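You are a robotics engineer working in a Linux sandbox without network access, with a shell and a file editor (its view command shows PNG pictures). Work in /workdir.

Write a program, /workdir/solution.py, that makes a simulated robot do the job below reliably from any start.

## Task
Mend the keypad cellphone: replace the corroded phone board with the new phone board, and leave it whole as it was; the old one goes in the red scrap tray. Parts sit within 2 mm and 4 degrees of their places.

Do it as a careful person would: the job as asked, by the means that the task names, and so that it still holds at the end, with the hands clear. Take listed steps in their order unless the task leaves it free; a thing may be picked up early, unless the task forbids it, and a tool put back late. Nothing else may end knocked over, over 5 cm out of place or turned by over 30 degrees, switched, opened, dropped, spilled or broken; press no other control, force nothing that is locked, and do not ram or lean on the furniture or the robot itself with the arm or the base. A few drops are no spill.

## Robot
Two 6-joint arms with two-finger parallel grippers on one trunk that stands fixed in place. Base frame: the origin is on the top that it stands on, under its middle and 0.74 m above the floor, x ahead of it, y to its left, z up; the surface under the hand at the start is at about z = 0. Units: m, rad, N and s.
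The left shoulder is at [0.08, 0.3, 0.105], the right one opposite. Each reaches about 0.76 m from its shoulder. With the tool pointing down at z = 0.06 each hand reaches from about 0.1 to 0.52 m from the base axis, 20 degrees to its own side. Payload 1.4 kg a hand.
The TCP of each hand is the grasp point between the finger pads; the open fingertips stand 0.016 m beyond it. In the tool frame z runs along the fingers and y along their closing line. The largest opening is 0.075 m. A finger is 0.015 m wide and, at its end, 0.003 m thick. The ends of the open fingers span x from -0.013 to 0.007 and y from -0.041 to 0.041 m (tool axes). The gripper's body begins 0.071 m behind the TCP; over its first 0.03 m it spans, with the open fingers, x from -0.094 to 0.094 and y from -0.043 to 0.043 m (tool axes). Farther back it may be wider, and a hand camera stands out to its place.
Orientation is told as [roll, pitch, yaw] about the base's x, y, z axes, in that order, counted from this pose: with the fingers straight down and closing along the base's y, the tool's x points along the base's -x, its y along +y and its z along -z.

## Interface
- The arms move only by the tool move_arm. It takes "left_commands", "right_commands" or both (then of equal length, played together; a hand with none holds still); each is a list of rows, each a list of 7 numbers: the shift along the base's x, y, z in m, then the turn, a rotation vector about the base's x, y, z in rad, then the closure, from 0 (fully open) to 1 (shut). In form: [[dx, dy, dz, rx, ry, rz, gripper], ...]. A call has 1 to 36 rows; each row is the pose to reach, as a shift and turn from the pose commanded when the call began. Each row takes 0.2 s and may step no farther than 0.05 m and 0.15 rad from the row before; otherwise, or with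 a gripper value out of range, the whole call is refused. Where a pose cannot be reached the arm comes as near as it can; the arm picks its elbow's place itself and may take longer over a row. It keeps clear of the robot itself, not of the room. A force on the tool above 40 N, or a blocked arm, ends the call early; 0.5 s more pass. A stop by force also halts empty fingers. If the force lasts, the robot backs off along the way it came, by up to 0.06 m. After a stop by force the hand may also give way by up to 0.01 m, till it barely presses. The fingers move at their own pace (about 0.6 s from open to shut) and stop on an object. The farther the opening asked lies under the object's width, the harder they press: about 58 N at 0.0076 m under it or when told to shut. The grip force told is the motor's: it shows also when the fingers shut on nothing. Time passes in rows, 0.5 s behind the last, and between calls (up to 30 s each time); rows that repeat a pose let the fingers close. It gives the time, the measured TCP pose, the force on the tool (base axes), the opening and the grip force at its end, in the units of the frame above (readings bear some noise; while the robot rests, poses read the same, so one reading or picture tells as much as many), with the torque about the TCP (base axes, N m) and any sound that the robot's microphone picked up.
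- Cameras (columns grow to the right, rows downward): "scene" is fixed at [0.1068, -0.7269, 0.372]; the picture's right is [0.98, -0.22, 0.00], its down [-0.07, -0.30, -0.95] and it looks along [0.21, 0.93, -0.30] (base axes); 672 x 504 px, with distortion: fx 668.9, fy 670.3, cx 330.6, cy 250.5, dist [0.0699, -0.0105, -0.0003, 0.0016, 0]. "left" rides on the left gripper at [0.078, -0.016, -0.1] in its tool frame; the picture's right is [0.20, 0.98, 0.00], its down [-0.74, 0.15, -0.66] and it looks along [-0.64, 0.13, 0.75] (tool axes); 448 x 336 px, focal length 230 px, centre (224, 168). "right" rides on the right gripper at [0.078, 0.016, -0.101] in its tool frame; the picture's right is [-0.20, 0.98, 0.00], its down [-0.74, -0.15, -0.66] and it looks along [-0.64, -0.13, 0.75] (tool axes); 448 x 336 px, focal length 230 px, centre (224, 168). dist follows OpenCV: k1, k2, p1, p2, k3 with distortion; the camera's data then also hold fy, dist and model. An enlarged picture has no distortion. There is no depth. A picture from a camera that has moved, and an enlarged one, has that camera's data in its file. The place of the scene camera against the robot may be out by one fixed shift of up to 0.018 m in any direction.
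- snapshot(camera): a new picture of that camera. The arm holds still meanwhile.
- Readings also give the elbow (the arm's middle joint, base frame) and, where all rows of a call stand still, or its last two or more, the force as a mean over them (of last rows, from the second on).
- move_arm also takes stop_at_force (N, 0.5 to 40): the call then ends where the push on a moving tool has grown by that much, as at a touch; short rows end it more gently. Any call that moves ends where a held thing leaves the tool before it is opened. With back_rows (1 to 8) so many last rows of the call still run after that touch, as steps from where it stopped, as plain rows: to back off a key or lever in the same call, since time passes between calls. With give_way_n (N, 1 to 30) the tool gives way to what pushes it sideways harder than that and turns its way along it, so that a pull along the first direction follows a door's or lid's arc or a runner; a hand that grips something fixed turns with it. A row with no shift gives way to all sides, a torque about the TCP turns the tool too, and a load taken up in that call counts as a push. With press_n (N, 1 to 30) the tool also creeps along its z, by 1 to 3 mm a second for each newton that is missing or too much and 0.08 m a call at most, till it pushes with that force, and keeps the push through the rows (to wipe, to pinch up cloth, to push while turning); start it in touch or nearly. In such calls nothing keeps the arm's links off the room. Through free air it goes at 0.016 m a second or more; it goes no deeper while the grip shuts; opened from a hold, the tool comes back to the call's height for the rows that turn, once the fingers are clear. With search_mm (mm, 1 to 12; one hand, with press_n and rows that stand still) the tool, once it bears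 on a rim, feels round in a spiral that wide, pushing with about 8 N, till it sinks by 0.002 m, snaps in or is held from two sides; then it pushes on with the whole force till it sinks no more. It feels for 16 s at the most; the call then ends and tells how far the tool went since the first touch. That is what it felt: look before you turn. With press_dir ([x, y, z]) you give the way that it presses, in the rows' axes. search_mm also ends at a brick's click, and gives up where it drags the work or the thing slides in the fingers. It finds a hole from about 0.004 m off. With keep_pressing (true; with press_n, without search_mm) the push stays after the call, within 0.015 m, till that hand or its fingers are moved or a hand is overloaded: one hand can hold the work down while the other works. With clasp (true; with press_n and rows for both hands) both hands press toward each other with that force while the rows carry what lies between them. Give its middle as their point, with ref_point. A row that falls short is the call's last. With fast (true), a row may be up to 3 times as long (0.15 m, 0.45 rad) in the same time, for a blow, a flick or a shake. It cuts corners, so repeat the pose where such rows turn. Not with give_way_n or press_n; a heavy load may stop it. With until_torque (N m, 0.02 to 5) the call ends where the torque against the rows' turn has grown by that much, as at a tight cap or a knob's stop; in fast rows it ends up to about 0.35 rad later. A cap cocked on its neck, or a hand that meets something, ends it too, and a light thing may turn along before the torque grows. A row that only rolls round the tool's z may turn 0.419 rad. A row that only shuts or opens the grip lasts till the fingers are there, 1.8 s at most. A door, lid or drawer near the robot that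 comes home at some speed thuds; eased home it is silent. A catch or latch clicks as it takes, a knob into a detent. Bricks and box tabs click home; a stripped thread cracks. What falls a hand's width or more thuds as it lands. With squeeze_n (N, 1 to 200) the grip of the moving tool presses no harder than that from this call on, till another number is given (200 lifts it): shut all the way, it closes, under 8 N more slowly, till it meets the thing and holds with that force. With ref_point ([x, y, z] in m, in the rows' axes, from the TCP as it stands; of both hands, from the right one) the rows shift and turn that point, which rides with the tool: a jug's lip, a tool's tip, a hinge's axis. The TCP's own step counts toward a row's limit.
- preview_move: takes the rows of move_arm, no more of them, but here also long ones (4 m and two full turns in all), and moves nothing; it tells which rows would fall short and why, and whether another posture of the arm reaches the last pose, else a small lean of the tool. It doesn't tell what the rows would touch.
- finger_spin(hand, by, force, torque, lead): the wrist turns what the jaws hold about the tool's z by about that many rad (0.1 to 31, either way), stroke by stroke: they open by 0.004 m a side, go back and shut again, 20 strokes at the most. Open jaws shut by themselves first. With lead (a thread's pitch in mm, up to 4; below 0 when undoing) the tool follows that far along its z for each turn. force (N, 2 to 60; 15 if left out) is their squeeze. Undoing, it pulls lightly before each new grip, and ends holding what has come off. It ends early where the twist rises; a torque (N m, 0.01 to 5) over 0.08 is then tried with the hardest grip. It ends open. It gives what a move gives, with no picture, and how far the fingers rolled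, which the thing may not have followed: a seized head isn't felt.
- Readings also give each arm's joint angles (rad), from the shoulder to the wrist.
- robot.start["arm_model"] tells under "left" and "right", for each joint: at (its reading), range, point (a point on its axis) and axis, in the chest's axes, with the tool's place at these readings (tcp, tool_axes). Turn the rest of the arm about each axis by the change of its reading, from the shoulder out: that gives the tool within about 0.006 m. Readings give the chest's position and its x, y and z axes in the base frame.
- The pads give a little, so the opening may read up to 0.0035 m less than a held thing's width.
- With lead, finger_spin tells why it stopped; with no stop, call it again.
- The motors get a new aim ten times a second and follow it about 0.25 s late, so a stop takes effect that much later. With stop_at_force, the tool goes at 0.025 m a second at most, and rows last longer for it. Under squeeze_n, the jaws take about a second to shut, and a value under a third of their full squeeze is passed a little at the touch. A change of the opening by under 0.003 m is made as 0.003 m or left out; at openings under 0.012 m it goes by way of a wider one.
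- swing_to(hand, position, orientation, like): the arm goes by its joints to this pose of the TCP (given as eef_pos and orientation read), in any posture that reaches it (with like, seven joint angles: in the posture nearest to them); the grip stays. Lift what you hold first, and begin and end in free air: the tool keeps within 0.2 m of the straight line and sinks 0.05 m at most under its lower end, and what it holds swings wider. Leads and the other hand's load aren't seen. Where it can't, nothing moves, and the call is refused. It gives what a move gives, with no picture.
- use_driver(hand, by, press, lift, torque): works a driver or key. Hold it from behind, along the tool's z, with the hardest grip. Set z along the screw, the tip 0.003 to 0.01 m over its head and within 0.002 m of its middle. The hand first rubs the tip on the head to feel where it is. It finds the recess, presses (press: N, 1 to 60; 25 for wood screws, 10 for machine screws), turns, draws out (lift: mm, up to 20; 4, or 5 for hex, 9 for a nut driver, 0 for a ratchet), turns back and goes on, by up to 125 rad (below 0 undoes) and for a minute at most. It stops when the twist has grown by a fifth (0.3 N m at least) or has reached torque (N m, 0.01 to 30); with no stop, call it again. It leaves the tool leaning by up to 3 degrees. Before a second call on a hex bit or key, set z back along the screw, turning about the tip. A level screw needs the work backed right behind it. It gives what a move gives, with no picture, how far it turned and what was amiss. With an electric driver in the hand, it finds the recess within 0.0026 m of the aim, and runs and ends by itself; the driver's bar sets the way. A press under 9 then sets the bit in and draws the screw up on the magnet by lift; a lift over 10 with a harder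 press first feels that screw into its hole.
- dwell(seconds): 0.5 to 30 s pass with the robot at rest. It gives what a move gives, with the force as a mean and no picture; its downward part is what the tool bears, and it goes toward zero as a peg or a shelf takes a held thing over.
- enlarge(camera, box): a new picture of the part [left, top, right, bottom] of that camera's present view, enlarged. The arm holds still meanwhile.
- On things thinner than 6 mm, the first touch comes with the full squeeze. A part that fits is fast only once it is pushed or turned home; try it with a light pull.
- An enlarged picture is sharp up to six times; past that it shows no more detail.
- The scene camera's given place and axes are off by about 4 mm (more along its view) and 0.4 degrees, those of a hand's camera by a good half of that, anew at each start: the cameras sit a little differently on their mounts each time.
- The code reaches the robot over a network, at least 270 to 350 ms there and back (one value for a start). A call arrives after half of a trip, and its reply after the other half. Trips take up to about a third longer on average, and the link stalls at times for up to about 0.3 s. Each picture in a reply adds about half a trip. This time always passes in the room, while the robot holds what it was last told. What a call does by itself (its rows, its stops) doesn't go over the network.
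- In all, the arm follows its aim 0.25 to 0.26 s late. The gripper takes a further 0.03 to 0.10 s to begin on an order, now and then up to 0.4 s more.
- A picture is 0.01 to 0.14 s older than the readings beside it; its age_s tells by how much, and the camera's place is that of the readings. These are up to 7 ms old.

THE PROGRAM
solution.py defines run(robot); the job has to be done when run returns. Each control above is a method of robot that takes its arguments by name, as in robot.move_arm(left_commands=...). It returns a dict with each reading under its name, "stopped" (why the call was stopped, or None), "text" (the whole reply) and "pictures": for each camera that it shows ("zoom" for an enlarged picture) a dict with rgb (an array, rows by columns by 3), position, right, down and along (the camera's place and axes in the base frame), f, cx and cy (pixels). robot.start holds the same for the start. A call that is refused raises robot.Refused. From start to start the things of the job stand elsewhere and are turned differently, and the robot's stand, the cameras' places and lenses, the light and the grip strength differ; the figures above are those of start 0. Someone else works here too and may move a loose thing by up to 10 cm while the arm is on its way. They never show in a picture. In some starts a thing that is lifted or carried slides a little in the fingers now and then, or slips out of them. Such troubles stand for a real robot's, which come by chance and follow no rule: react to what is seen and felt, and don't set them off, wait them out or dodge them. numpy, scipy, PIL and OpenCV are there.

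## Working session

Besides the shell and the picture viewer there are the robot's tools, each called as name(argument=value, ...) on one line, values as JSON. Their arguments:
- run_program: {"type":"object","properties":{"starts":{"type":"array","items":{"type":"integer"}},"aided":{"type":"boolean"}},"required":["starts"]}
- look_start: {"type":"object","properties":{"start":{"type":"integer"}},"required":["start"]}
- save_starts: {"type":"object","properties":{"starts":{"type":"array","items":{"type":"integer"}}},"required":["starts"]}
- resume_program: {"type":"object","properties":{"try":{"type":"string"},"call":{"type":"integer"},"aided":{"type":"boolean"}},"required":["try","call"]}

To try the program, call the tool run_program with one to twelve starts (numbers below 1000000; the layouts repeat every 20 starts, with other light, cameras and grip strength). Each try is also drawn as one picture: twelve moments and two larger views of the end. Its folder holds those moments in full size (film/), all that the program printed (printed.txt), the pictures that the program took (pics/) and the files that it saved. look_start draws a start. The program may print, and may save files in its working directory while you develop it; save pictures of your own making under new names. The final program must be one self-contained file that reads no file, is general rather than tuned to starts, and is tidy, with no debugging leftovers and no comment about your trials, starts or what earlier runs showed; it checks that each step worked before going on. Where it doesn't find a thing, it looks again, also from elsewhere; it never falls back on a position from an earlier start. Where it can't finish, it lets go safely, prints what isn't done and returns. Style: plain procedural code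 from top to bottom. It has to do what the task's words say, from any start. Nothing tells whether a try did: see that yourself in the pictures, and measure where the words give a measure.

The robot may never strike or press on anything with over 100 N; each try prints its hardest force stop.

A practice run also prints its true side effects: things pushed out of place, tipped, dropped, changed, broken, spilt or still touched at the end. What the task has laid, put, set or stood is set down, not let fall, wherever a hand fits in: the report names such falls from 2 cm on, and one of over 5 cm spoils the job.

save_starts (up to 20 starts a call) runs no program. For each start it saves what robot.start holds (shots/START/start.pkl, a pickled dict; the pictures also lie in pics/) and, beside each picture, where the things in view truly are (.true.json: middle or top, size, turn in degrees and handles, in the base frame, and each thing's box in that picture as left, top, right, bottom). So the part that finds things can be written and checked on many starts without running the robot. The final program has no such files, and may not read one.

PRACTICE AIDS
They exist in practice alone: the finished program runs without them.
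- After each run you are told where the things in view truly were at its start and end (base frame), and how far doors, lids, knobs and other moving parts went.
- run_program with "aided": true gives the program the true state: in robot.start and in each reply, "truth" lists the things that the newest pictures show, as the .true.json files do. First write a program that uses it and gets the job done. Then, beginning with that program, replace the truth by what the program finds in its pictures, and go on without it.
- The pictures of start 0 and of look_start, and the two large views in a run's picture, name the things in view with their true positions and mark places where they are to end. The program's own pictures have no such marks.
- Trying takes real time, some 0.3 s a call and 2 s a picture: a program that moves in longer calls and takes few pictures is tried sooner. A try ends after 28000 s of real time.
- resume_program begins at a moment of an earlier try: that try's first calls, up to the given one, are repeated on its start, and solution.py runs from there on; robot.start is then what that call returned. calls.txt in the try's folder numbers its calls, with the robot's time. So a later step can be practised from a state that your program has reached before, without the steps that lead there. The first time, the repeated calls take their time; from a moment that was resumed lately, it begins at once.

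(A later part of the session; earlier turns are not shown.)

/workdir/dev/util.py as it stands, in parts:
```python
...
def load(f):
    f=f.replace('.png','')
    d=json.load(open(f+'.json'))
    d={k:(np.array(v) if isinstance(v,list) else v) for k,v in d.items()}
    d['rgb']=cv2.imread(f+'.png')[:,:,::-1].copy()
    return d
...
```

```bash
cd /workdir && grep -v "joints allow" runs/017_start0/printed.txt | cut -c1-220 | head -230
```

```text
[6 13s]     spot scrap tray share 0.99 score 86 at [ 272.  -118.1   11.2] -90 tilt 0.106
[8 18s]     spot phone share 0.82 score 148 at [387.4  23.8  13.9] -85 tilt 0.079
[10 22s]     spot new board share 0.79 score 159 at [293.5 195.5   0.8] 64 tilt 0.064
[12 26s]     spot phone share 0.84 score 47 at [410.3  42.2   2.1] 96 tilt 0.126
[12 26s]     spot new board share 0.85 score 130 at [302.8 205.8   0.7] 63 tilt 0.058
[23 52s]     spot phone share 0.74 score 119 at [385.5  27.4  -1. ] -89 tilt 0.025
[23 52s]     spot scrap tray share 0.99 score 104 at [275.  -95.9  -2.4] 86 tilt 0.06
[25 56s]     spot phone share 0.81 score 82 at [380.2  -2.3  -1.5] 91 tilt 0.073
[25 56s]     spot scrap tray share 0.99 score 93 at [267.5 -96.1 -12.7] 86 tilt 0.058
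Done: find the things
[32 75s]     fit2451 share 0.92 n 277 score 146 d [  7.2 -12.5 -11.    1.8   4.3  -2.8]
[32 75s]   look left cover [370.5  18.5  21. ] -84.8 skew [-7.4 77.8 -1.3]
[39 85s]     fit2451 share 0.91 n 273 score 152 d [ 0.6 -1.7  2.  -0.9 -8.5  4.1]
[39 85s]   look left cover [368.9  18.3  21. ] -84.5 skew [-0.8 83.3 -3.1]
[43 92s]     fit2451 share 0.92 n 277 score 159 d [ 1.8 -1.7  0.2 -3.3 -2.  -5.1]
[43 92s]   look left cover [367.5  16.4  21. ] -84.8 skew [ 2.9 82.4 -3.3]
[47 98s]     force [ -7.4   8.7 -15.4] at [365.7  33.1  42. ] lead [  1.2  -1.8  24.1 -17.4 -16.6   1.1]
[49 101s] PICKED left cover  [ 0.2  0.  -0.1  0.   7.9  0. ] 0.0532
[49 101s]   free spot [180. 100.] -60
[51 104s]     fit408 share 0.99 n 195 score 118 d [-0.1  0.1  0.2  4.  -1.3 -0. ]
[51 104s]   in hand [ 0.1  0.1  0.   2.6  6.6 -0. ] w 0.0532
[54 112s]   let go cover [177.6 101.3  -1.8] F [-0.6  1.1  8.6]
[58 118s]     fit408 share 0.98 n 236 score 121 d [-1.2  2.4 -1.  10.7 16.7 -0.9]
[58 118s]     spot cover share 0.98 score 121 at [179.1 103.6  -1. ] -60 tilt 0.02
[58 118s]   look left cover [179.  101.8   0. ] -60.2 skew [-7.9 65.8 -2.8]
Done: take the cover off
[60 122s]     fit2043 share 0.84 n 799 score 420 d [-2.9  1.3 -0.5  5.  -4.8  2.5]
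[60 122s]   look left battery [369.4   5.9  24.1] -84.7 skew [ 2.5 89.3 -2.7]
[65 130s]     fit2043 share 0.84 n 768 score 392 d [ 1.6 -1.1  1.1  7.9  0.1  0.5]
[65 130s]   look left battery [368.    4.1  24.1] -84.6 skew [-3.5 94.5 -3.9]
[73 142s]     fit2043 share 0.83 n 714 score 340 d [ 1.3 -1.1 -0.  -1.9  1.2 -3.2]
[73 142s]   look left battery [367.    2.7  24.1] -84.8 skew [-2.9 92.3 -3.8]
[78 150s] PICKED left battery  [-0.   0.  -0.1  0.   5.3  0. ] 0.0331
[78 150s]   free spot [280.  60.] -90
[80 153s]     fit318 share 0.99 n 113 score 73 d [-0.1  0.1 -0.9  4.9 -1.3 -7. ]
[80 153s]   in hand [-0.2  0.1 -0.9  3.8  5.1 -7.2] w 0.0331
[84 162s]   let go battery [279.3  61.3  -2.2] F [ 2.4 -3.4  7.7]
[88 168s]     fit318 share 1.00 n 176 score 116 d [ -0.6  -2.6  -1.7 -23.2 -32.1 -10.1]
[88 168s]   look left battery [278.8  64.8   0. ] -90.7 skew [36.3 97.6 -1.3]
Done: take the battery out
[90 172s]     fit1725 share 0.87 n 749 score 409 d [ -2.9   5.5  -1.4 -15.   -2.9   2.1]
[90 172s]   look left corroded board [372.3  20.5  18. ] -84.7 skew [ 9.4 83.3 -2.3]
[94 177s]     fit1725 share 0.85 n 715 score 387 d [ 2.4 -2.1  0.4  2.2  2.5 -2.2]
[94 177s]   look left corroded board [370.3  17.8  18. ] -84.9 skew [ 6.  83.2 -2.9]
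[99 185s]     fit1725 share 0.84 n 696 score 356 d [-0.5 -0.7  0.2 -2.9  1.3  1.7]
[99 185s]   look left corroded board [369.7  18.1  18. ] -84.8 skew [ 7.1 80.3 -3.1]
[108 199s] PICKED left corroded board  [-0.4  0.  -0.4  0.   5.   0. ] 0.0374
[110 202s]     fit852 share 0.89 n 273 score 148 d [-1.2  0.4  0.5 17.4  1.6  0.7]
[110 202s]   in hand [-1.5  0.4  0.  11.6  6.7  1.1] w 0.0374
[110 202s]     fit360 share 0.93 n 84 score 31 d [-23.9  17.6  -5.   15.7   8.1  84.3]
[110 202s]     spot scrap tray share 0.95 score 47 at [ 256.2 -111.5   -3.4] -89 tilt 0.032
[112 205s]     fit852 share 0.87 n 268 score 143 d [-0.4 -0.1  0.4 10.3  2.4  0.4]
[112 205s]   in hand [-1.9  0.3  0.4 20.3  8.8  1.2] w 0.0374
[116 214s]   let go corroded board [ 255.2 -111.5    5.7] F [ 1.6 -1.7  6.4]
[120 220s]     fit852 share 0.77 n 334 score 159 d [-0.8  4.8  1.8 13.  -8.6 -0.9]
[120 220s]     spot corroded board share 0.77 score 159 at [ 260.  -110.6    5.7] -89 tilt 0.015
[120 220s]   look left corroded board [ 259. -110.    4.] -89.1 skew [-0.7 93.4 -4.3]
Done: put the corroded board in the scrap tray
[124 232s]     fit852 share 0.86 n 374 score 192 d [-0.8 12.3  1.8 62.6  3.   1.2]
[124 232s]     spot new board share 0.87 score 197 at [282.  200.2   1.7] 64 tilt 0.008
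[124 232s]   look left new board [282.2 199.5   0. ] 64.2 skew [-5.4 86.8 -5.7]
[128 239s]     fit852 share 0.92 n 400 score 223 d [ 1.9 -1.4 -0.6 11.6 -4.5 -1.4]
[128 239s]   look left new board [284.8 200.3   0. ] 64.1 skew [-8.6 74.8 -5. ]
[135 249s]     fit852 share 0.87 n 376 score 211 d [-1.5 -0.5 -0.1  0.2 -1.6 -2.6]
[135 249s]   look left new board [284.5 198.7   0. ] 64.0 skew [-10.1  74.5  -4.8]
[143 263s] PICKED left new board  [-0.2  0.  -0.3  0.  11.2  0. ] 0.0372
[147 274s]     fit852 share 0.89 n 269 score 146 d [-0.5 -0.2 -0.1 -8.3  5.5 -1. ]
[147 274s]   in hand [-0.7 -0.2 -0.5 -6.2 16.3 -1.3] w 0.0372
[147 274s]     fit873 share 0.94 n 125 score 77 d [ 0.4  0.1 -0.3  0.1 -0.6 -1.9]
[147 274s]   error [-1.4 -0.3 28.8 -7.3  3.9 10.1] F [-2.2  2.2 -1.5]
[151 279s]     fit852 share 0.80 n 245 score 117 d [-0.2 -0.   0.2 -0.9  0.9 -0.1]
[151 279s]   in hand [-0.9 -0.2 -0.3 -7.4 16.5 -1.4] w 0.0372
[151 279s]     fit873 share 0.95 n 96 score 58 d [ 0.6  0.5  0.  -0.1 -1.3  0.1]
[151 279s]   error [-1.4 -1.  12.5 -9.6  6.   1.1] F [-0.4  0.3 -0.5]
[158 289s]     fit852 share 0.86 n 262 score 133 d [ 0.1 -0.1 -0.1 -5.8  0.1 -1.4]
[158 289s]   in hand [ -0.8  -0.3  -0.4 -11.5  16.7  -2.8] w 0.0372
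[158 289s]     fit873 share 0.98 n 100 score 58 d [-0.8  0.2 -0.1 -0.1 -1.1  1.4]
[158 289s]   error [  1.   -0.1   7.2 -18.3   4.4  -1.8] F [-0.4 -1.1  0. ]
[169 305s]     fit852 share 0.86 n 265 score 136 d [ 0.  -0.   0.  -6.8 -1.  -0. ]
[169 305s]   in hand [ -0.7  -0.3  -0.4 -16.3  15.7  -2.8] w 0.0372
[169 305s]     fit873 share 0.97 n 95 score 58 d [ 0.6  0.3  0.6  0.1 -0.   0.1]
[169 305s]   error [ -0.5  -0.2   7.1 -11.6  -0.8   0.9] F [ 2.4 -3.1  0.7]
[178 320s]   let go new board [ -0.2  -0.9   0.6 -10.5   0.5  -3.4] F [ 1.5 -0.4  4.5]
[184 329s]     fit1725 share 0.82 n 693 score 348 d [-2.7  2.5 -0.8  8.2  5.7  1.1]
[184 329s]   look left phone [372.6  19.9   0. ] -84.7 skew [-2.8 82.5 -2.8]
[184 329s]     fit852 share 0.89 n 388 score 212 d [-0.  -0.2  0.4 -6.5 -3.2 -1.8]
[184 329s]     fit873 share 0.97 n 115 score 72 d [ 0.2  0.3 -0.8  0.  -1.8  2.4]
[184 329s] SEATING new board [-0.2 -0.4  1.1 -6.6 -1.3 -4.2]
Done: put the new board in
[188 336s]     fit318 share 1.00 n 176 score 115 d [  4.   -0.9  -0.9   1.3 -30.6   0.5]
[188 336s]     spot battery share 1.00 score 116 at [277.7  60.8  -1.1] -91 tilt 0.036
[188 336s]   look left battery [279.1  63.8   0. ] -90.9 skew [31.7 93.4 -0.7]
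[192 343s]     fit318 share 0.99 n 174 score 98 d [ 1.3 -2.9  1.1  7.6 20.3  6.8]
[192 343s]   look left battery [275.9  61.8  -0. ] -90.5 skew [12.  84.3 -2.1]
[196 349s]     fit318 share 0.89 n 156 score 77 d [ 1.5 -2.1 -0.2  6.1 -1.6 -1.4]
[196 349s]   look left battery [273.7  60.3   0. ] -90.6 skew [ 8.7 89.7 -1.8]
[202 360s] PICKED left battery  [-0.2  0.  -0.6  0.  -2.2  0. ] 0.0334
[205 364s]     fit318 share 0.96 n 110 score 62 d [-0.8  0.1 -0.3  3.3 -7.7 -3.9]
[205 364s]   in hand [-1.1  0.1 -0.7  1.8 -7.2 -3.9] w 0.0334
[205 364s]     fit1725 share 0.92 n 425 score 214 d [ 1.5 -6.6  1.   9.6  1.3  3.3]
[205 364s]   error [  1.2   6.6  21.8  -3.5 -12.8 -15.4] F [-3.6  3.7 -2.1]
[212 374s]     fit318 share 0.91 n 104 score 64 d [  1.1   1.   -1.6   2.2 -17.8   2. ]
[212 374s]   in hand [ -0.6   0.8  -1.4   4.4 -14.6  -0.9] w 0.0334
[212 374s]     fit1725 share 0.83 n 375 score 187 d [ 0.5 -0.3 -0.4  2.5  3.8 -2.1]
[212 374s]   error [ -0.6   0.6  10.2  -9.9 -15.9   9.3] F [-4.1  4.  -1.6]
[223 390s]     fit318 share 0.94 n 106 score 64 d [ -1.   -0.9   3.7   0.9 -60.3  -4. ]
[223 390s]   in hand [ -0.3   0.9  -1.7   3.8 -24.2  -2.4] w 0.0334
[223 390s]     fit1725 share 0.82 n 415 score 203 d [ 1.  -0.5 -0.1  3.2  2.6  0.1]
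[223 390s]   error [ -0.1   0.5   4.5 -19.1 -20.9   1.2] F [-1.   1.1 -0.1]
[232 403s]     fit318 share 0.87 n 102 score 62 d [ 0.4  0.2 -0.5 -4.5 -7.3 -3.2]
[232 403s]   in hand [ -0.1   1.   -1.9   1.6 -27.5  -4.3] w 0.0334
[232 403s]     fit1725 share 0.83 n 407 score 204 d [ 0.1  0.4  0.2  4.2  3.6 -0.2]
[232 403s]   error [ -0.   -0.1   4.2 -22.7 -23.8   2.7] F [ 3.3 -2.9  1.5]
[241 418s]   let go battery [ -0.3  -0.   -1.4 -19.9 -21.6   3. ] F [ 3.6 -3.6  2.7]
[246 425s]     fit2043 share 0.72 n 640 score 287 d [-1.8  2.6 -0.5 12.1 -1.9  0.8]
[246 425s]   look left phone [367.3  17.9   0. ] -84.6 skew [-16.   92.1  -2.8]
[246 425s]     fit318 share 0.97 n 149 score 87 d [ -3.5  -0.7   2.6 -11.4  45.2  11. ]
[246 425s]     fit1725 share 0.83 n 510 score 266 d [ 0.   0.1 -0.1 -1.2  0.8  1.4]
[246 425s] SEATING battery [ -3.6  -0.8   2.7 -10.2  44.5   9.6]
Setback: the battery does not sit right.
[249 430s]     fit318 share 0.95 n 168 score 112 d [-1.9  1.6  2.8  2.   2.  -0.5]
[249 430s]     spot battery share 0.77 score 70 at [359.7  51.   26.2] -84 tilt 0.053
[249 430s]   look left battery [369.    9.3  29.6] -84.0 skew [-16.   92.1  -2.8]
[251 434s]     fit318 share 0.97 n 171 score 94 d [ 3.9 -5.1 -3.8 -6.6 -0.5 -1.5]
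[251 434s]   look left battery [364.4   5.1  25.6] -84.1 skew [-16.   92.1  -2.8]
[259 446s]     fit318 share 0.97 n 171 score 103 d [-0.6  1.9  0.1  3.1 -2.4  3.4]
[259 446s]   look left battery [366.2   5.9  25.7] -83.9 skew [-16.   92.1  -2.8]
[264 455s] PICKED left battery  [-0.5  0.  -0.4  0.  11.1  0. ] 0.0331
[266 457s]     fit318 share 0.94 n 105 score 64 d [-1.4 -0.3  2.3 -2.6 15.4 -4.3]
[266 457s]   in hand [-0.9 -0.1  0.7  0.3 14.3 -0.5] w 0.0331
[266 457s]     fit1725 share 0.84 n 364 score 189 d [ 0.5 -0.4  0.9 -1.6 -3.7  3.7]
[266 457s]   error [ -5.3  -3.8  14.  -15.6  32.2  -4.9] F [ 1.  -0.5 -1.3]
[271 464s]     fit318 share 0.96 n 107 score 66 d [-0.9 -0.1  1.  -1.4 14.3 -2.4]
[271 464s]   in hand [-1.4 -0.1  1.2 -0.2 23.2 -1.5] w 0.0331
[271 464s]     fit1725 share 0.85 n 383 score 190 d [ 1.1 -1.1  0.4 -1.  -3.5 -1.3]
[271 464s]   error [-1.6  1.1 11.   5.6 20.  -1.2] F [ 2.6 -3.4  0.8]
[280 476s]     fit318 share 0.94 n 106 score 64 d [-0.1 -0.2  0.3 -1.1 -2.2 -1.7]
[280 476s]   in hand [-1.4 -0.2  1.4 -0.3 20.4 -3. ] w 0.0331
[280 476s]     fit1725 share 0.83 n 394 score 197 d [-0.5 -0.7 -0.2 -1.9 -0.7 -1.4]
[280 476s]   error [ 0.2  0.4  6.  -5.5 14.   0.5] F [ 1.2 -1.5  0.4]
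[283 480s]     fit318 share 0.89 n 105 score 62 d [  2.3  -0.1  -0.9  -1.1 -92.   -4.3]
[283 480s]   in hand [-1.4 -0.3  1.4 -0.8 18.9 -4.7] w 0.0331
[283 480s]     fit1725 share 0.82 n 393 score 200 d [-0.3  0.  -0.2 -1.4 -0.2  0.3]
[283 480s]   error [ 0.4 -0.1  5.  -9.8 12.9 -1.4] F [-3.8  2.2 -0.9]
[292 495s]   let go battery [ 1.   1.2  4.3 -1.   5.   1.5] F [ 6.3 -6.2  6.4]
[297 503s]     fit2043 share 0.73 n 703 score 326 d [-0.6  2.5 -0.8 -2.1 -0.1 -0.8]
[297 503s]   look left phone [367.8  17.7   0. ] -84.5 skew [-13.2  89.8  -2.9]
[297 503s]     fit318 share 0.98 n 172 score 98 d [  1.3  -0.1   2.4 -14.7 -56.9  10. ]
[297 503s]     fit1725 share 0.86 n 545 score 283 d [ 0.   0.  -0.1  1.  -0.7 -0.4]
[297 503s] SEATING battery [  1.3  -0.1   2.5 -15.6 -56.2  10.4]
Setback: the battery does not sit right.
[300 508s]     fit318 share 0.86 n 151 score 98 d [ -1.1   0.9   2.6 -16.6  -5.5  -3.7]
[300 508s]     spot battery share 0.85 score 93 at [369.9   4.2  29.5] -84 tilt 0.06
[300 508s]   look left battery [370.    3.8  29.1] -84.1 skew [-13.2  89.8  -2.9]
[305 516s]     fit318 share 0.98 n 172 score 101 d [ 2.9 -2.7 -2.7 12.9  6.1  6.6]
[305 516s]   look left battery [367.5   0.5  26.7] -83.8 skew [-13.2  89.8  -2.9]
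[313 528s]     fit318 share 0.88 n 154 score 91 d [ 0.7 -1.3  0.1  2.1 -0.4  0.7]
[313 528s]   look left battery [366.3  -0.3  26.9] -83.7 skew [-13.2  89.8  -2.9]
[319 538s] PICKED left battery  [ 0.1  0.   0.6  0.  -0.5  0. ] 0.0334
[321 540s]     fit318 share 0.88 n 105 score 58 d [  1.9   0.1  -2.    2.7 -22.7 -17.3]
[321 540s]   in hand [  1.   -0.2  -0.1   2.6  -6.8 -15.3] w 0.0334
[321 540s]     fit1725 share 0.88 n 402 score 189 d [ 0.9 -3.4  0.8 11.5 -0.3 -1.8]
[321 540s]   error [  0.6   2.   22.5  -9.1 -15.3 -15.4] F [-4.4  5.4 -1.9]
[324 544s]     fit318 share 0.88 n 103 score 61 d [  1.6   1.2  -2.2   3.4 -25.6   1.3]
[324 544s]   in hand [  1.7   0.7  -0.9   6.1 -16.4 -11.4] w 0.0334
[324 544s]     fit1725 share 0.79 n 356 score 171 d [ 0.4  0.9 -0.4  4.9 -4.7  1.3]
[324 544s]   error [ -0.    0.5   9.8   6.4 -11.4   5.7] F [-0.1 -0.6  1.4]
[331 554s]     fit318 share 0.88 n 102 score 64 d [  1.1   0.4  -1.3  -2.4 -22.9  -5.3]
[331 554s]   in hand [  2.1   0.8  -1.4   6.  -28.4 -14.5] w 0.0334
[331 554s]     fit1725 share 0.79 n 368 score 176 d [-0.5  0.2  0.   5.3 -2.5  1.4]
[331 554s]   error [  0.9   0.3   5.   -0.7 -24.   -4.7] F [-1.3  1.9 -1.3]
[342 569s]     fit318 share 0.91 n 105 score 61 d [ -0.8  -1.2   3.6  -6.4 -69.7  -5.8]
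[342 569s]   in hand [  2.4   1.   -1.7   3.5 -31.  -16.7] w 0.0334
[342 569s]     fit1725 share 0.78 n 387 score 189 d [-0.2 -0.5 -0.5  4.6 -2.3 -1.7]
[342 569s]   error [  0.   -0.3   4.1 -10.9 -13.4  -1.3] F [-6.3  7.  -2.7]
[348 580s]   let go battery [  0.4   1.    0.1  -8.8 -15.7  -2.8] F [ 5.3 -5.7  4.4]
[353 588s]     fit2043 share 0.76 n 734 score 343 d [-0.7  2.7 -0.4 -0.3 -7.   0.5]
[353 588s]   look left phone [367.4  18.3   0. ] -84.6 skew [-10.2  99.4  -2.4]
[353 588s]     fit318 share 0.97 n 171 score 97 d [ -3.   -0.5   3.  -13.2  53.9   3.3]
[353 588s]     fit1725 share 0.84 n 542 score 282 d [-0.   0.   0.  -1.4  2.3  1.3]
[353 588s] SEATING battery [ -3.1  -0.6   3.  -11.7  51.7   2. ]
Setback: the battery does not sit right.
[356 592s]     fit318 share 0.93 n 163 score 106 d [-1.6  1.2  3.1 -1.   4.9 -1.4]
[356 592s]     spot battery share 0.77 score 70 at [369.   51.7  27.4] -84 tilt 0.031
[356 592s]   look left battery [369.    8.9  30.2] -84.5 skew [-10.2  99.4  -2.4]
[358 596s]     fit318 share 0.97 n 170 score 95 d [ 3.9 -4.7 -4.1 -0.2 -2.6 -2.5]
[358 596s]   look left battery [364.6   4.9  26. ] -84.6 skew [-10.2  99.4  -2.4]
[366 609s]     fit318 share 0.94 n 165 score 99 d [-0.2  1.1 -0.9  4.8 -3.6  4.9]
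[366 609s]   look left battery [365.7   5.2  25.1] -84.3 skew [-10.2  99.4  -2.4]
[372 619s] PICKED left battery  [ 0.   0.  -0.4  0.  -6.3  0. ] 0.0334
[374 620s]     fit318 share 0.94 n 106 score 60 d [  2.6   0.4  -1.2  17.6 -27.7   9.6]
[374 620s]   in hand [  1.7   0.3  -0.4   6.2 -17.9   4.2] w 0.0334
[374 620s]     fit1725 share 0.78 n 359 score 170 d [ 0.9 -0.4  1.8 11.2  0.8  3.2]
[374 620s]   error [ -2.3   0.2  14.1 -18.    9.5   2.3] F [ 6.9 -7.2  1.8]
[380 629s]     fit318 share 0.93 n 105 score 60 d [  0.9   0.1  -1.2  15.4 -17.4   7.2]
[380 629s]   in hand [  2.    0.3  -0.7  13.1 -23.4   7.6] w 0.0334
[380 629s]     fit1725 share 0.76 n 348 score 167 d [-0.5 -0.8 -0.8  6.6  3.2 -1. ]
[380 629s]   error [-0.1  0.8 11.3 -6.2 -3.8  6. ] F [-1.9  0.7 -1.5]
[391 645s]     fit318 share 0.90 n 100 score 63 d [ -0.1  -0.2   2.4   1.1 -71.7  -7.3]
[391 645s]   in hand [  2.5   0.9  -0.8  12.  -44.9   0.4] w 0.0334
[391 645s]     fit1725 share 0.72 n 344 score 163 d [ 1.2 -2.  -0.8  6.8  5.7 -5.4]
[391 645s]   error [ -1.2   1.4   7.3 -10.2 -13.   -2.5] F [-4.4  4.8 -2.4]
[402 660s]     fit318 share 0.88 n 98 score 62 d [  0.6   0.1  -0.8  -8.8 -14.   -5.9]
[402 660s]   in hand [  2.7   0.9  -1.    8.  -52.1  -3.5] w 0.0334
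[402 660s]     fit1725 share 0.73 n 366 score 167 d [-1.3  1.6  0.5  5.5  2.6  5.4]
[402 660s]   error [  2.3  -2.1   2.8 -24.3 -20.   -7.7] F [ 0.7 -1.8  0.7]
[413 676s]     fit318 share 0.94 n 102 score 61 d [ -1.2  -0.8   4.7  -0.5 -77.    2.9]
[413 676s]   in hand [  3.    0.9  -1.4   6.3 -52.4  -5.1] w 0.0334
[413 676s]     fit1725 share 0.78 n 370 score 174 d [ 2.  -1.4 -0.3  5.5  1.2 -5.3]
[413 676s]   error [-1.1  1.9  5.2  6.3 -7.5  3. ] F [ 0.4 -0.7  0.8]
[424 691s]     fit318 share 0.84 n 98 score 61 d [ 0.2  0.2 -0.3 -9.2 -7.  -4.2]
[424 691s]   in hand [  3.    1.1  -1.5   1.6 -56.5  -8. ] w 0.0334
[424 691s]     fit1725 share 0.74 n 350 score 160 d [-2.3  1.1  0.1  5.4  4.8  5.2]
[424 691s]   error [  1.6  -0.9   4.  -16.7 -26.   -3.7] F [-2.8  2.8 -0.8]
[431 701s]     fit318 share 0.85 n 98 score 60 d [ 0.3  0.1 -0.5 -5.6 -1.  -2.5]
[431 701s]   in hand [  3.1   1.1  -1.7  -1.2 -54.8  -9.3] w 0.0334
[431 701s]     fit1725 share 0.77 n 364 score 178 d [ 1.1 -0.2 -0.   4.6  1.6 -1. ]
[431 701s]   error [ -0.8   0.    4.3 -11.4 -11.1   0.9] F [-0.4  0.   0. ]
[436 710s]   let go battery [  2.1  -0.3  -1.7 -13.7 -15.5  -3.5] F [ 8.1 -7.2  5.3]
[441 718s]     fit2043 share 0.75 n 735 score 337 d [ -1.4   2.5  -0.4   1.8 -15.3  -2.4]
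[441 718s]   look left phone [367.4  19.5   0. ] -84.7 skew [ -5.6 113.5  -2.2]
[441 718s]     fit318 share 0.97 n 171 score 103 d [ -1.   -0.5   1.2 -23.1  14.9  -0.2]
[441 718s]     fit1725 share 0.76 n 511 score 254 d [ 0.1 -0.  -0.  -5.7  1.1  1.8]
[441 718s] SEATING battery [ -1.1  -0.6   1.2 -17.4  13.9  -1.9]
Done: put the battery in
[444 724s]     fit408 share 0.98 n 235 score 117 d [-2.9 -0.5 -0.6 -4.5 42.2  0. ]
[444 724s]     spot cover share 0.98 score 117 at [177.2 104.   -0.5] -60 tilt 0.043
[444 724s]   look left cover [179.5 100.8   0. ] -60.2 skew [-2.4 71.2 -3.1]
[447 730s]     fit408 share 1.00 n 239 score 133 d [-1.8 -0.6 -1.4  3.4 -3.5  3.5]
[447 730s]   look left cover [177.9 102.1  -0. ] -60.0 skew [-5.8 74.8 -1.7]
```

View /workdir/runs/017_start0/film.png

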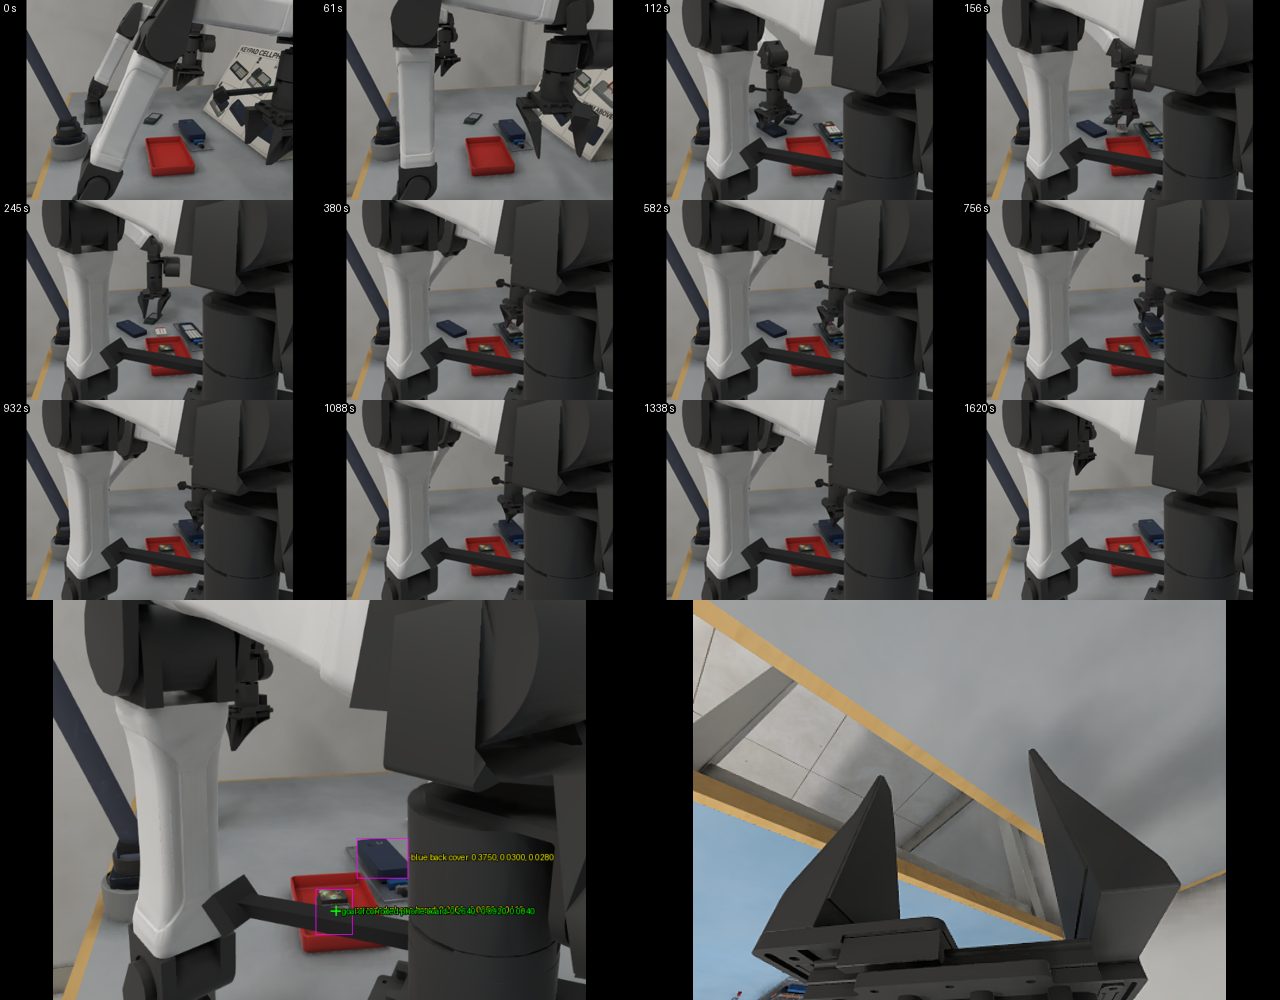

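```bash
cd /workdir && grep -v "joints allow" runs/017_start0/printed.txt | cut -c1-200 | sed -n 231,330p; grep -n "heard\|stopped\|click" runs/017_start0/printed.txt | cut -c1-300 | head -20; grep -n "heard" runs/017_start0/calls.txt | head; head -5 runs/017_start0/calls.txt; ls runs/017_start0 | head -20
```

```text
[455 742s]     fit408 share 0.99 n 238 score 136 d [ 0.8 -1.2  0.3 -1.3 -3.3 -5.5]
[455 742s]   look left cover [177.2 100.9   0. ] -60.3 skew [-4.4 78.1 -1.9]
[462 753s] PICKED left cover  [ 0.3  0.   0.9  0.  -7.5  0. ] 0.0532
[464 756s]     fit408 share 1.00 n 200 score 120 d [  0.1  -0.1   0.1 -13.   -2.8  -0.8]
[464 756s]   in hand [  0.4  -0.    1.  -10.2 -10.4  -0.9] w 0.0532
[464 756s]     fit2043 share 0.83 n 85 score 46 d [ 0.4  0.   1.2 -2.7 -2.3  6.7]
[464 756s]   error [ 1.3 -0.2 25.7 -3.7 -8.  -0.4] F [-3.   2.5 -1.2]
[470 765s]     fit408 share 0.99 n 197 score 121 d [ 0.1 -0.1  0.  -2.5  0.3  0.3]
[470 765s]   in hand [  0.5  -0.1   1.  -12.1 -10.1  -0.6] w 0.0532
[470 765s]     fit2043 share 0.89 n 48 score 26 d [ 2.  -0.3  0.3  0.2  0.4 -0.7]
[470 765s]   error [-2.1  0.  10.5 -4.2  5.7  3.5] F [-1.5  2.9 -0.7]
[477 775s]     fit408 share 0.89 n 177 score 105 d [-0.1 -0.1  0.2 -0.   1.3 -0.5]
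[477 775s]   in hand [  0.3  -0.2   1.2 -12.   -8.9  -1.1] w 0.0532
[477 775s]     fit2043 share 0.93 n 52 score 30 d [-1.6  0.7  0.3 -0.4  0.3  0.6]
[477 775s]   error [  1.6  -0.8   4.8 -18.4  -3.1   1.8] F [-2.3  2.3 -1.8]
[488 790s]     fit408 share 1.00 n 199 score 122 d [ 0.   0.  -0.  -0.8 -0.3  0.2]
[488 790s]   in hand [  0.3  -0.1   1.1 -12.6  -9.3  -0.9] w 0.0532
[488 790s]     fit2043 share 0.91 n 49 score 30 d [ 0.3  0.7  0.2 -0.4  0.1  0.3]
[488 790s]   error [  0.   -0.3   3.4 -17.9   3.3   3.4] F [ 2.3 -2.9  1.5]
[494 799s]     fit408 share 0.95 n 190 score 111 d [-0.  -0.   0.  -0.6 -0.1 -0.6]
[494 799s]   in hand [  0.3  -0.2   1.1 -13.1  -9.2  -1.6] w 0.0532
[494 799s]     fit2043 share 0.88 n 46 score 26 d [ 1.1 -1.   0.1  0.2  0.  -0.7]
[494 799s]   error [-1.2  1.3  3.8 -8.5 10.7 -1.1] F [-0.7 -0.1 -0.6]
[502 810s]     fit408 share 0.99 n 198 score 121 d [-0.1 -0.   0.1  0.1  1.2  0.8]
[502 810s]   in hand [  0.2  -0.2   1.2 -12.9  -8.3  -0.8] w 0.0532
[502 810s]     fit2043 share 0.91 n 50 score 28 d [-1.2  0.7  0.1 -0.4 -0.1  0.4]
[502 810s]   error [  1.   -0.6   3.7 -19.2   0.6   3.1] F [ 1.6 -1.7  0.5]
[506 815s]     fit408 share 0.98 n 195 score 120 d [ 0.1  0.  -0.1 -0.7 -1.  -0.4]
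[506 815s]   in hand [  0.3  -0.2   1.1 -13.4  -9.2  -1.2] w 0.0532
[506 815s]     fit2043 share 0.91 n 50 score 30 d [ 0.2  0.2 -0.1 -0.1 -0.4 -0.3]
[506 815s]   error [  0.1  -0.1   3.7 -16.6   3.5   1.1] F [ 0.4 -2.   0.4]
[513 827s]   let go cover [ -0.2  -0.2   0.3 -15.6   5.    2.6] F [ 2.6 -2.4  4.7]
[518 835s]     fit2451 share 0.94 n 334 score 184 d [ -1.5   0.1  -1.1 -31.1  20.4  -6.3]
[518 835s]   look left phone [370.7  18.8   0. ] -84.7 skew [ 2.5 77.2 -4. ]
[518 835s]     fit408 share 0.98 n 236 score 139 d [ 0.3  0.1 -0.4  4.8 -2.9 -0.4]
[518 835s]     fit2043 share 0.93 n 50 score 25 d [ 0.3  0.2 -1.8  1.  -2.3 -0.7]
[518 835s] SEATING cover [ 0.1 -0.   1.4  3.8 -0.6  0.3]
Done: put the cover on
[521 839s]     fit2451 share 0.95 n 286 score 153 d [-0.8  0.4  0.1 -2.7  2.2  4.1]
[521 839s]   look left cover [371.3  19.5  21. ] -84.4 skew [ 2.8 73.8 -4.1]
[530 853s]     force [ 5.4 -7.  10.5] at [369.5  15.4  49.9] lead [  2.3  -0.9 -16.9   8.7  -6.5  -1.2]
[531 854s]     force [ 4.9 -6.2 12.1] at [369.5  15.5  49.6] lead [  2.3  -1.  -22.6  10.3   0.3  -0.2]
[532 856s]     force [ 4.6 -5.4 14. ] at [369.7  15.6  49.3] lead [  2.1  -1.1 -28.3   9.2   3.    0.2]
[533 857s]     force [ 3.7 -5.3 15.5] at [369.9  16.   48.8] lead [  1.9  -1.5 -33.8  10.3  10.2   0.8]
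[534 858s]     force [ 2.3 -5.3 17.9] at [369.9  16.6  48.3] lead [  1.9  -2.1 -39.3  15.7  19.5   0.6]
[535 859s]     force [ 2.9 -5.5 17.9] at [369.9  16.4  47.6] lead [  1.9  -1.9 -44.6  14.6  25.    0.4]
[536 861s]     force [ 2.4 -4.2 20.6] at [369.4  16.2  46.3] lead [  2.4  -1.7 -49.3  14.7  30.5   0.6]
[537 862s]     force [-1.7 -1.6 22.3] at [369.3  16.2  45.9] lead [  2.5  -1.7 -54.9  15.9  35.    1.4]
[538 863s]     force [ 1.  -3.  24.6] at [368.7  16.3  45. ] lead [  3.1  -1.8 -60.   12.4  38.8   1.9]
[539 864s]     force [-1.  -3.5 25.9] at [367.9  16.6  43.9] lead [  3.9  -2.1 -64.9  11.8  40.2   2.1]
[540 866s]     force [-1.1 -2.2 28.5] at [367.7  16.6  43.4] lead [  4.1  -2.1 -70.4  11.7  45.4   3.6]
[541 867s]     force [-1.6 -3.3 30.2] at [367.6  16.5  42.5] lead [  4.2  -2.  -75.5   7.5  50.6   1.8]
[542 868s]     force [-2.8 -3.  32. ] at [367.5  17.1  40.4] lead [  4.3  -2.6 -79.4   9.1  52.5   1. ]
[543 870s]     force [-2.4 -3.1 34.7] at [367.2  17.1  38. ] lead [  4.6  -2.6 -83.    8.6  51.7   1.5]
[554 887s]     force [ 4.3 -5.  12.7] at [368.2  51.   47.8] lead [  0.2  -1.7 -20.8  -3.6   9.5  -1.1]
[555 888s]     force [ 5.  -4.1 13.7] at [368.1  50.9  47.5] lead [  0.3  -1.6 -26.5   0.3  13.4  -1.1]
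[556 889s]     force [ 2.9 -3.9 16.8] at [368.3  50.8  47. ] lead [  0.1  -1.5 -32.    5.   18.5  -1. ]
[557 891s]     force [ 2.1 -4.1 18.4] at [368.5  51.1  46.5] lead [ -0.1  -1.8 -37.5   7.   21.2  -1.7]
[558 892s]     force [ 2.  -4.5 21. ] at [368.2  51.2  46.3] lead [  0.2  -1.9 -43.3   9.7  23.6  -3.7]
[559 893s]     force [ 1.2 -2.7 22.3] at [367.9  51.1  45.8] lead [  0.5  -1.8 -48.8  10.9  32.6  -1.1]
[560 894s]     force [-0.5 -4.5 24.3] at [367.7  51.3  45. ] lead [  0.7  -2.  -54.   10.2  36.5  -2.3]
[561 896s]     force [-0.2 -2.8 25.9] at [366.6  52.1  43.6] lead [  1.8  -2.8 -58.6   7.9  38.6  -0.8]
[562 897s]     force [-1.7 -2.2 28. ] at [366.5  52.2  43.1] lead [  1.9  -2.9 -64.1   8.3  42.1  -0.2]
[563 898s]     force [-1.5 -2.9 30.4] at [366.5  52.1  42.7] lead [  1.9  -2.8 -69.7   7.7  48.2  -0.5]
[564 900s]     force [-2.2 -3.  32.5] at [366.1  52.3  39.7] lead [  2.3  -3.  -72.7   4.8  48.4   0.5]
[565 901s]     force [-2.2 -2.9 34.2] at [366.1  52.3  38.3] lead [  2.3  -3.  -77.3   3.1  49.1   1.1]
[573 915s]     force [ 8.2 -8.7  7.3] at [372.4 -18.5  50. ] lead [  2.8  -1.8  -5.   -5.1 -15.4   2. ]
[574 916s]     force [ 7.1 -8.1  9.1] at [372.4 -18.4  49.7] lead [  2.8  -1.9 -10.7  -2.2 -12.8   1.7]
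[575 918s]     force [ 7.  -7.7 10.7] at [372.2 -18.2  49.3] lead [  3.   -2.1 -16.3   5.2  -6.3   1.9]
[576 919s]     force [ 5.3 -8.1 12.9] at [372.3 -18.1  48.8] lead [  2.9  -2.2 -21.8   6.3  -2.    2.5]
[577 920s]     force [ 4.5 -6.8 12.9] at [372.1 -17.7  48.6] lead [  3.1  -2.6 -27.6  10.7   3.1   2.4]
[578 922s]     force [ 4.9 -6.6 15. ] at [372.1 -17.7  48.2] lead [  3.1  -2.6 -33.2   9.6   9.4   2. ]
[579 923s]     force [ 3.7 -6.2 15.9] at [372.  -17.6  47.7] lead [  3.2  -2.7 -38.7  11.9  17.9   1.2]
[580 924s]     force [ 3.4 -4.8 18.3] at [372.2 -17.5  47.2] lead [  3.   -2.8 -44.2  12.2  21.8   1.5]
[581 925s]     force [ 2.1 -5.1 19.5] at [372.4 -17.6  46.9] lead [  2.8  -2.7 -49.9  12.5  27.7   2.6]
[582 926s]     force [ 2.  -4.1 21.6] at [372.2 -17.6  46.4] lead [  3.   -2.7 -55.4  14.2  32.5   3.6]
[583 928s]     force [ 1.6 -3.8 24.5] at [372.  -17.4  46. ] lead [  3.2  -2.9 -61.   19.2  39.8   3.2]
[584 929s]     force [-0.8 -4.8 25.5] at [371.2 -17.2  45. ] lead [  4.   -3.1 -66.   18.7  41.6   4.6]
[585 930s]     force [ 0.5 -3.2 26. ] at [370.8 -16.5  44. ] lead [  4.4  -3.8 -71.   18.3  44.8   5. ]
[586 932s]     force [-0.5 -3.5 27.4] at [370.7 -16.6  43.5] lead [  4.5  -3.7 -76.5  15.8  47.8   4.3]
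[587 933s]     force [-2.7 -2.  29.7] at [370.8 -16.7  43.1] lead [  4.4  -3.6 -82.1  16.   50.1   4.9]
[588 934s]     force [-2.1 -3.  31.5] at [370.8 -16.8  42.7] lead [  4.4  -3.5 -87.7  15.6  51.8   5.4]
Setback: the cover does not click home.
[590 939s]     force [-10.2  11.6  -6.3] at [386.9 -35.3  92. ] lead [-11.8  13.8  -3.6  62.7  54.5   0.2]
[592 942s]     fit2451 share 0.94 n 283 score 156 d [ 0.3  1.5 -1.  10.7 -5.  -0.9]
[592 942s]   look left cover [371.9  19.7  21. ] -84.5 skew [-1.  85.  -2.9]
[600 954s]     force [ 4.9 -6.9 11. ] at [369.8  17.2  50. ] lead [  2.6  -2.5 -17.    4.1  -4.9   0.8]
[601 956s]     force [ 4.3 -6.4 13.1] at [369.4  16.7  49.7] lead [  3.   -2.  -22.7   4.   -3.    0.6]
[602 957s]     force [ 4.5 -6.2 15.6] at [369.3  16.6  49.1] lead [  3.1  -1.9 -28.1   8.3   3.2   1.6]
[603 958s]     force [ 3.6 -4.9 16.9] at [369.3  16.8  48.8] lead [  3.1  -2.1 -33.8   7.7  10.7   3. ]
[604 960s]     force [ 1.8 -5.  18.5] at [369.3  17.   48.3] lead [  3.1  -2.3 -39.3  11.   15.2   3.1]
[605 961s]     force [ 2.1 -4.7 20.2] at [369.1  17.   47.9] lead [  3.3  -2.3 -44.9  10.7  20.4   3.4]
[606 962s]     force [ 1.4 -3.9 22.4] at [368.9  16.9  47.7] lead [  3.5  -2.2 -50.7  13.2  28.8   5.1]
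[607 963s]     force [ 0.6 -4.6 24.1] at [368.9  17.   47. ] lead [  3.5  -2.3 -56.   12.6  31.6   5.8]
[608 964s]     force [ 0.  -3.2 24.5] at [368.8  17.1  46.4] lead [  3.6  -2.4 -61.4  13.5  33.5   4. ]
[609 966s]     force [-0.9 -3.5 26.9] at [367.7  17.9  44.9] lead [  4.7  -3.2 -65.9  10.1  31.    4.7]
[610 967s]     force [-0.8 -3.5 28.6] at [367.6  18.   44.4] lead [  4.8  -3.3 -71.4  11.   34.1   5.1]
[611 968s]     force [-2.1 -3.2 31. ] at [367.6  17.4  44. ] lead [  4.8  -2.7 -77.   11.4  39.3   5.2]
[612 970s]     force [-2.1 -1.6 32.4] at [367.4  18.   42. ] lead [  5.   -3.3 -81.    9.4  39.    4.9]
[613 971s]     force [-2.1 -2.5 33.9] at [367.2  18.1  39.5] lead [  5.2  -3.4 -84.5   6.2  40.9   3.9]
50:[48 99s] !! None ["left joints allow a turn about the tool's z of: [1.396, -2.793]", 'heard: pop']
729:[536 861s] !! None ["left joints allow a turn about the tool's z of: [1.396, -2.793]", 'heard: snap']
819:Setback: the cover does not click home.
932:Setback: the cover does not click home.
1014:[711 1116s] !! stopped in row 2 (left hand): the force on the tool passed its limit at 40 N (the readings are from after the stop); the commanded pose is now the measured one ["left joints allow a turn about the tool's z of: [1.396, -2.793]", 'stops so far: 1, the hardest at 40 N', 'stopped in 
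1015:Setback: the left arm was stopped (stopped in row 2 (left hand): the force on the tool passed its limit at 40 N (the readings are from after the stop); the commanded pose is now the measured one).
1126:Setback: the cover does not click home.
1241:Setback: the cover does not click home.
1356:Setback: the cover does not click home.
1467:Setback: the cover does not click home.
1579:Setback: the cover does not click home.
1 1.1 s swing_to
2 2.2 s swing_to
3 5.4 s move_arm
4 9.7 s move_arm
5 13.4 s move_arm
calls.txt
film
film.png
fit_032.jpg
fit_039.jpg
fit_043.jpg
fit_051.jpg
fit_058.jpg
fit_060.jpg
fit_065.jpg
fit_073.jpg
fit_080.jpg
fit_088.jpg
fit_090.jpg
fit_094.jpg
fit_099.jpg
fit_110.jpg
fit_112.jpg
fit_120.jpg
fit_124.jpg
```

```bash
cd /workdir && python - <<'E'
import pickle
L=pickle.load(open('runs/017_start0/log.pkl','rb'))
for e in L:
    if e[0]=='truth':
        x=e[2]; print(e[1], x['name'], x['centre'], x['yaw'], x['tilt'], {k:v for k,v in x.items() if k not in('name','centre','yaw','tilt','box','boxes','size')})
E
```

```text
6 new phone board [0.285, 0.206, 0.007] 59.0 0 {'foot_top_z': [0.0, 0.013]}
6 blue back cover [0.375, 0.03, 0.028] -90.0 0 {'foot_top_z': [0.021, 0.035]}
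6 red scrap tray [0.264, -0.092, 0.013] -95.0 0 {'foot_top_z': [0.0, 0.025]}
6 leaflet [0.612, 0.045, 0.133] -87.0 0 {'foot_top_z': [0.0, 0.265]}
51 blue back cover [0.19, 0.119, 0.056] -66.0 0 {'foot_top_z': [0.049, 0.063]}
58 blue back cover [0.188, 0.118, 0.007] -65.0 0 {'foot_top_z': [0.0, 0.014]}
58 corroded phone board [0.375, 0.03, 0.025] -90.0 0 {'foot_top_z': [0.018, 0.031]}
60 white battery [0.375, 0.016, 0.028] -90.0 0 {'foot_top_z': [0.024, 0.032]}
80 white battery [0.287, 0.074, 0.052] -95.0 1 {'foot_top_z': [0.048, 0.056]}
88 white battery [0.284, 0.076, 0.004] -96.0 0 {'foot_top_z': [0.0, 0.008]}
110 corroded phone board [0.285, -0.082, 0.053] -100.0 1 {'foot_top_z': [0.046, 0.06]}
112 corroded phone board [0.268, -0.095, 0.052] -95.0 1 {'foot_top_z': [0.045, 0.059]}
120 corroded phone board [0.266, -0.095, 0.011] -94.0 0 {'foot_top_z': [0.004, 0.017]}
147 new phone board [0.375, 0.03, 0.052] -90.0 1 {'foot_top_z': [0.045, 0.059]}
151 new phone board [0.374, 0.03, 0.036] -90.0 1 {'foot_top_z': [0.029, 0.043]}
158 new phone board [0.375, 0.028, 0.031] -90.0 1 {'foot_top_z': [0.023, 0.038]}
169 new phone board [0.375, 0.029, 0.03] -90.0 1 {'foot_top_z': [0.023, 0.037]}
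184 new phone board [0.375, 0.029, 0.025] -90.0 0 {'foot_top_z': [0.018, 0.031]}
205 white battery [0.381, 0.015, 0.051] -90.0 1 {'foot_top_z': [0.047, 0.056]}
212 white battery [0.375, 0.018, 0.04] -89.0 1 {'foot_top_z': [0.036, 0.045]}
223 white battery [0.375, 0.017, 0.035] -89.0 1 {'foot_top_z': [0.03, 0.039]}
232 white battery [0.374, 0.017, 0.035] -89.0 1 {'foot_top_z': [0.03, 0.039]}
246 new phone board [0.374, 0.03, 0.025] -90.0 0 {'foot_top_z': [0.018, 0.031]}
246 white battery [0.374, 0.018, 0.029] -89.0 3 {'foot_top_z': [0.024, 0.035]}
266 new phone board [0.375, 0.03, 0.025] -90.0 0 {'foot_top_z': [0.018, 0.031]}
266 white battery [0.371, 0.02, 0.041] -90.0 2 {'foot_top_z': [0.036, 0.046]}
271 white battery [0.376, 0.016, 0.038] -90.0 2 {'foot_top_z': [0.033, 0.042]}
280 white battery [0.375, 0.014, 0.032] -90.0 1 {'foot_top_z': [0.027, 0.037]}
283 white battery [0.375, 0.014, 0.031] -90.0 1 {'foot_top_z': [0.027, 0.036]}
297 white battery [0.375, 0.014, 0.029] -89.0 3 {'foot_top_z': [0.024, 0.035]}
321 new phone board [0.374, 0.03, 0.025] -90.0 0 {'foot_top_z': [0.018, 0.031]}
321 white battery [0.376, 0.016, 0.051] -90.0 2 {'foot_top_z': [0.047, 0.056]}
324 white battery [0.374, 0.017, 0.039] -89.0 2 {'foot_top_z': [0.034, 0.044]}
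331 white battery [0.374, 0.017, 0.035] -90.0 2 {'foot_top_z': [0.03, 0.04]}
342 white battery [0.373, 0.018, 0.034] -89.0 2 {'foot_top_z': [0.029, 0.039]}
353 white battery [0.374, 0.018, 0.029] -90.0 3 {'foot_top_z': [0.024, 0.035]}
374 white battery [0.374, 0.019, 0.043] -90.0 1 {'foot_top_z': [0.038, 0.048]}
380 white battery [0.375, 0.017, 0.041] -90.0 1 {'foot_top_z': [0.036, 0.045]}
391 white battery [0.375, 0.019, 0.037] -90.0 1 {'foot_top_z': [0.032, 0.041]}
402 white battery [0.372, 0.015, 0.033] -90.0 1 {'foot_top_z': [0.028, 0.037]}
413 white battery [0.376, 0.019, 0.036] -89.0 2 {'foot_top_z': [0.03, 0.041]}
424 white battery [0.373, 0.016, 0.034] -90.0 1 {'foot_top_z': [0.03, 0.039]}
431 white battery [0.374, 0.019, 0.035] -89.0 2 {'foot_top_z': [0.03, 0.04]}
441 new phone board [0.374, 0.031, 0.025] -90.0 0 {'foot_top_z': [0.018, 0.031]}
441 white battery [0.374, 0.017, 0.028] -90.0 0 {'foot_top_z': [0.024, 0.032]}
464 blue back cover [0.374, 0.029, 0.054] -90.0 2 {'foot_top_z': [0.044, 0.063]}
470 blue back cover [0.375, 0.032, 0.039] -89.0 1 {'foot_top_z': [0.031, 0.047]}
477 blue back cover [0.374, 0.029, 0.033] -90.0 1 {'foot_top_z': [0.025, 0.042]}
488 blue back cover [0.375, 0.03, 0.032] -90.0 1 {'foot_top_z': [0.024, 0.04]}
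494 blue back cover [0.376, 0.031, 0.032] -90.0 1 {'foot_top_z': [0.025, 0.04]}
502 blue back cover [0.374, 0.029, 0.032] -90.0 1 {'foot_top_z': [0.024, 0.041]}
506 blue back cover [0.375, 0.03, 0.032] -90.0 1 {'foot_top_z': [0.024, 0.04]}
518 blue back cover [0.375, 0.03, 0.029] -90.0 0 {'foot_top_z': [0.022, 0.036]}
592 blue back cover [0.375, 0.03, 0.028] -90.0 0 {'foot_top_z': [0.021, 0.035]}
```

```bash
cd /workdir && cat dev/mont.py && cd runs/017_start0 && python - <<'E'
import cv2, numpy as np
ims=[cv2.imread(f'fit_{n:03d}.jpg') for n in (73,232,246,283)]
print([i.shape for i in ims])
cv2.imwrite('/workdir/pics/a.png', np.vstack([np.hstack(ims[:2]),np.hstack(ims[2:])]))
E
```

```text
import sys,cv2,numpy as np,os
out=sys.argv[1]; nc=int(sys.argv[2]); sc=float(sys.argv[3]); fs=sys.argv[4:]
ims=[]
for f in fs:
    im=cv2.imread(f)
    W,H=int(448*sc),int(336*sc)
    k=min(W/im.shape[1],H/im.shape[0])
    im2=cv2.resize(im,(int(im.shape[1]*k),int(im.shape[0]*k)),interpolation=cv2.INTER_AREA if k<1 else cv2.INTER_CUBIC)
    c=np.zeros((H,W,3),np.uint8); c[:im2.shape[0],:im2.shape[1]]=im2
    cv2.putText(c,'/'.join(f.split('/')[-3::2])[-26:],(4,14),0,0.45,(0,255,255),1)
    ims.append(c)
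while len(ims)%nc: ims.append(np.zeros_like(ims[0]))
cv2.imwrite(out,np.vstack([np.hstack(ims[i:i+nc]) for i in range(0,len(ims),nc)]))
[(672, 896, 3), (672, 896, 3), (672, 896, 3), (672, 896, 3)]
```

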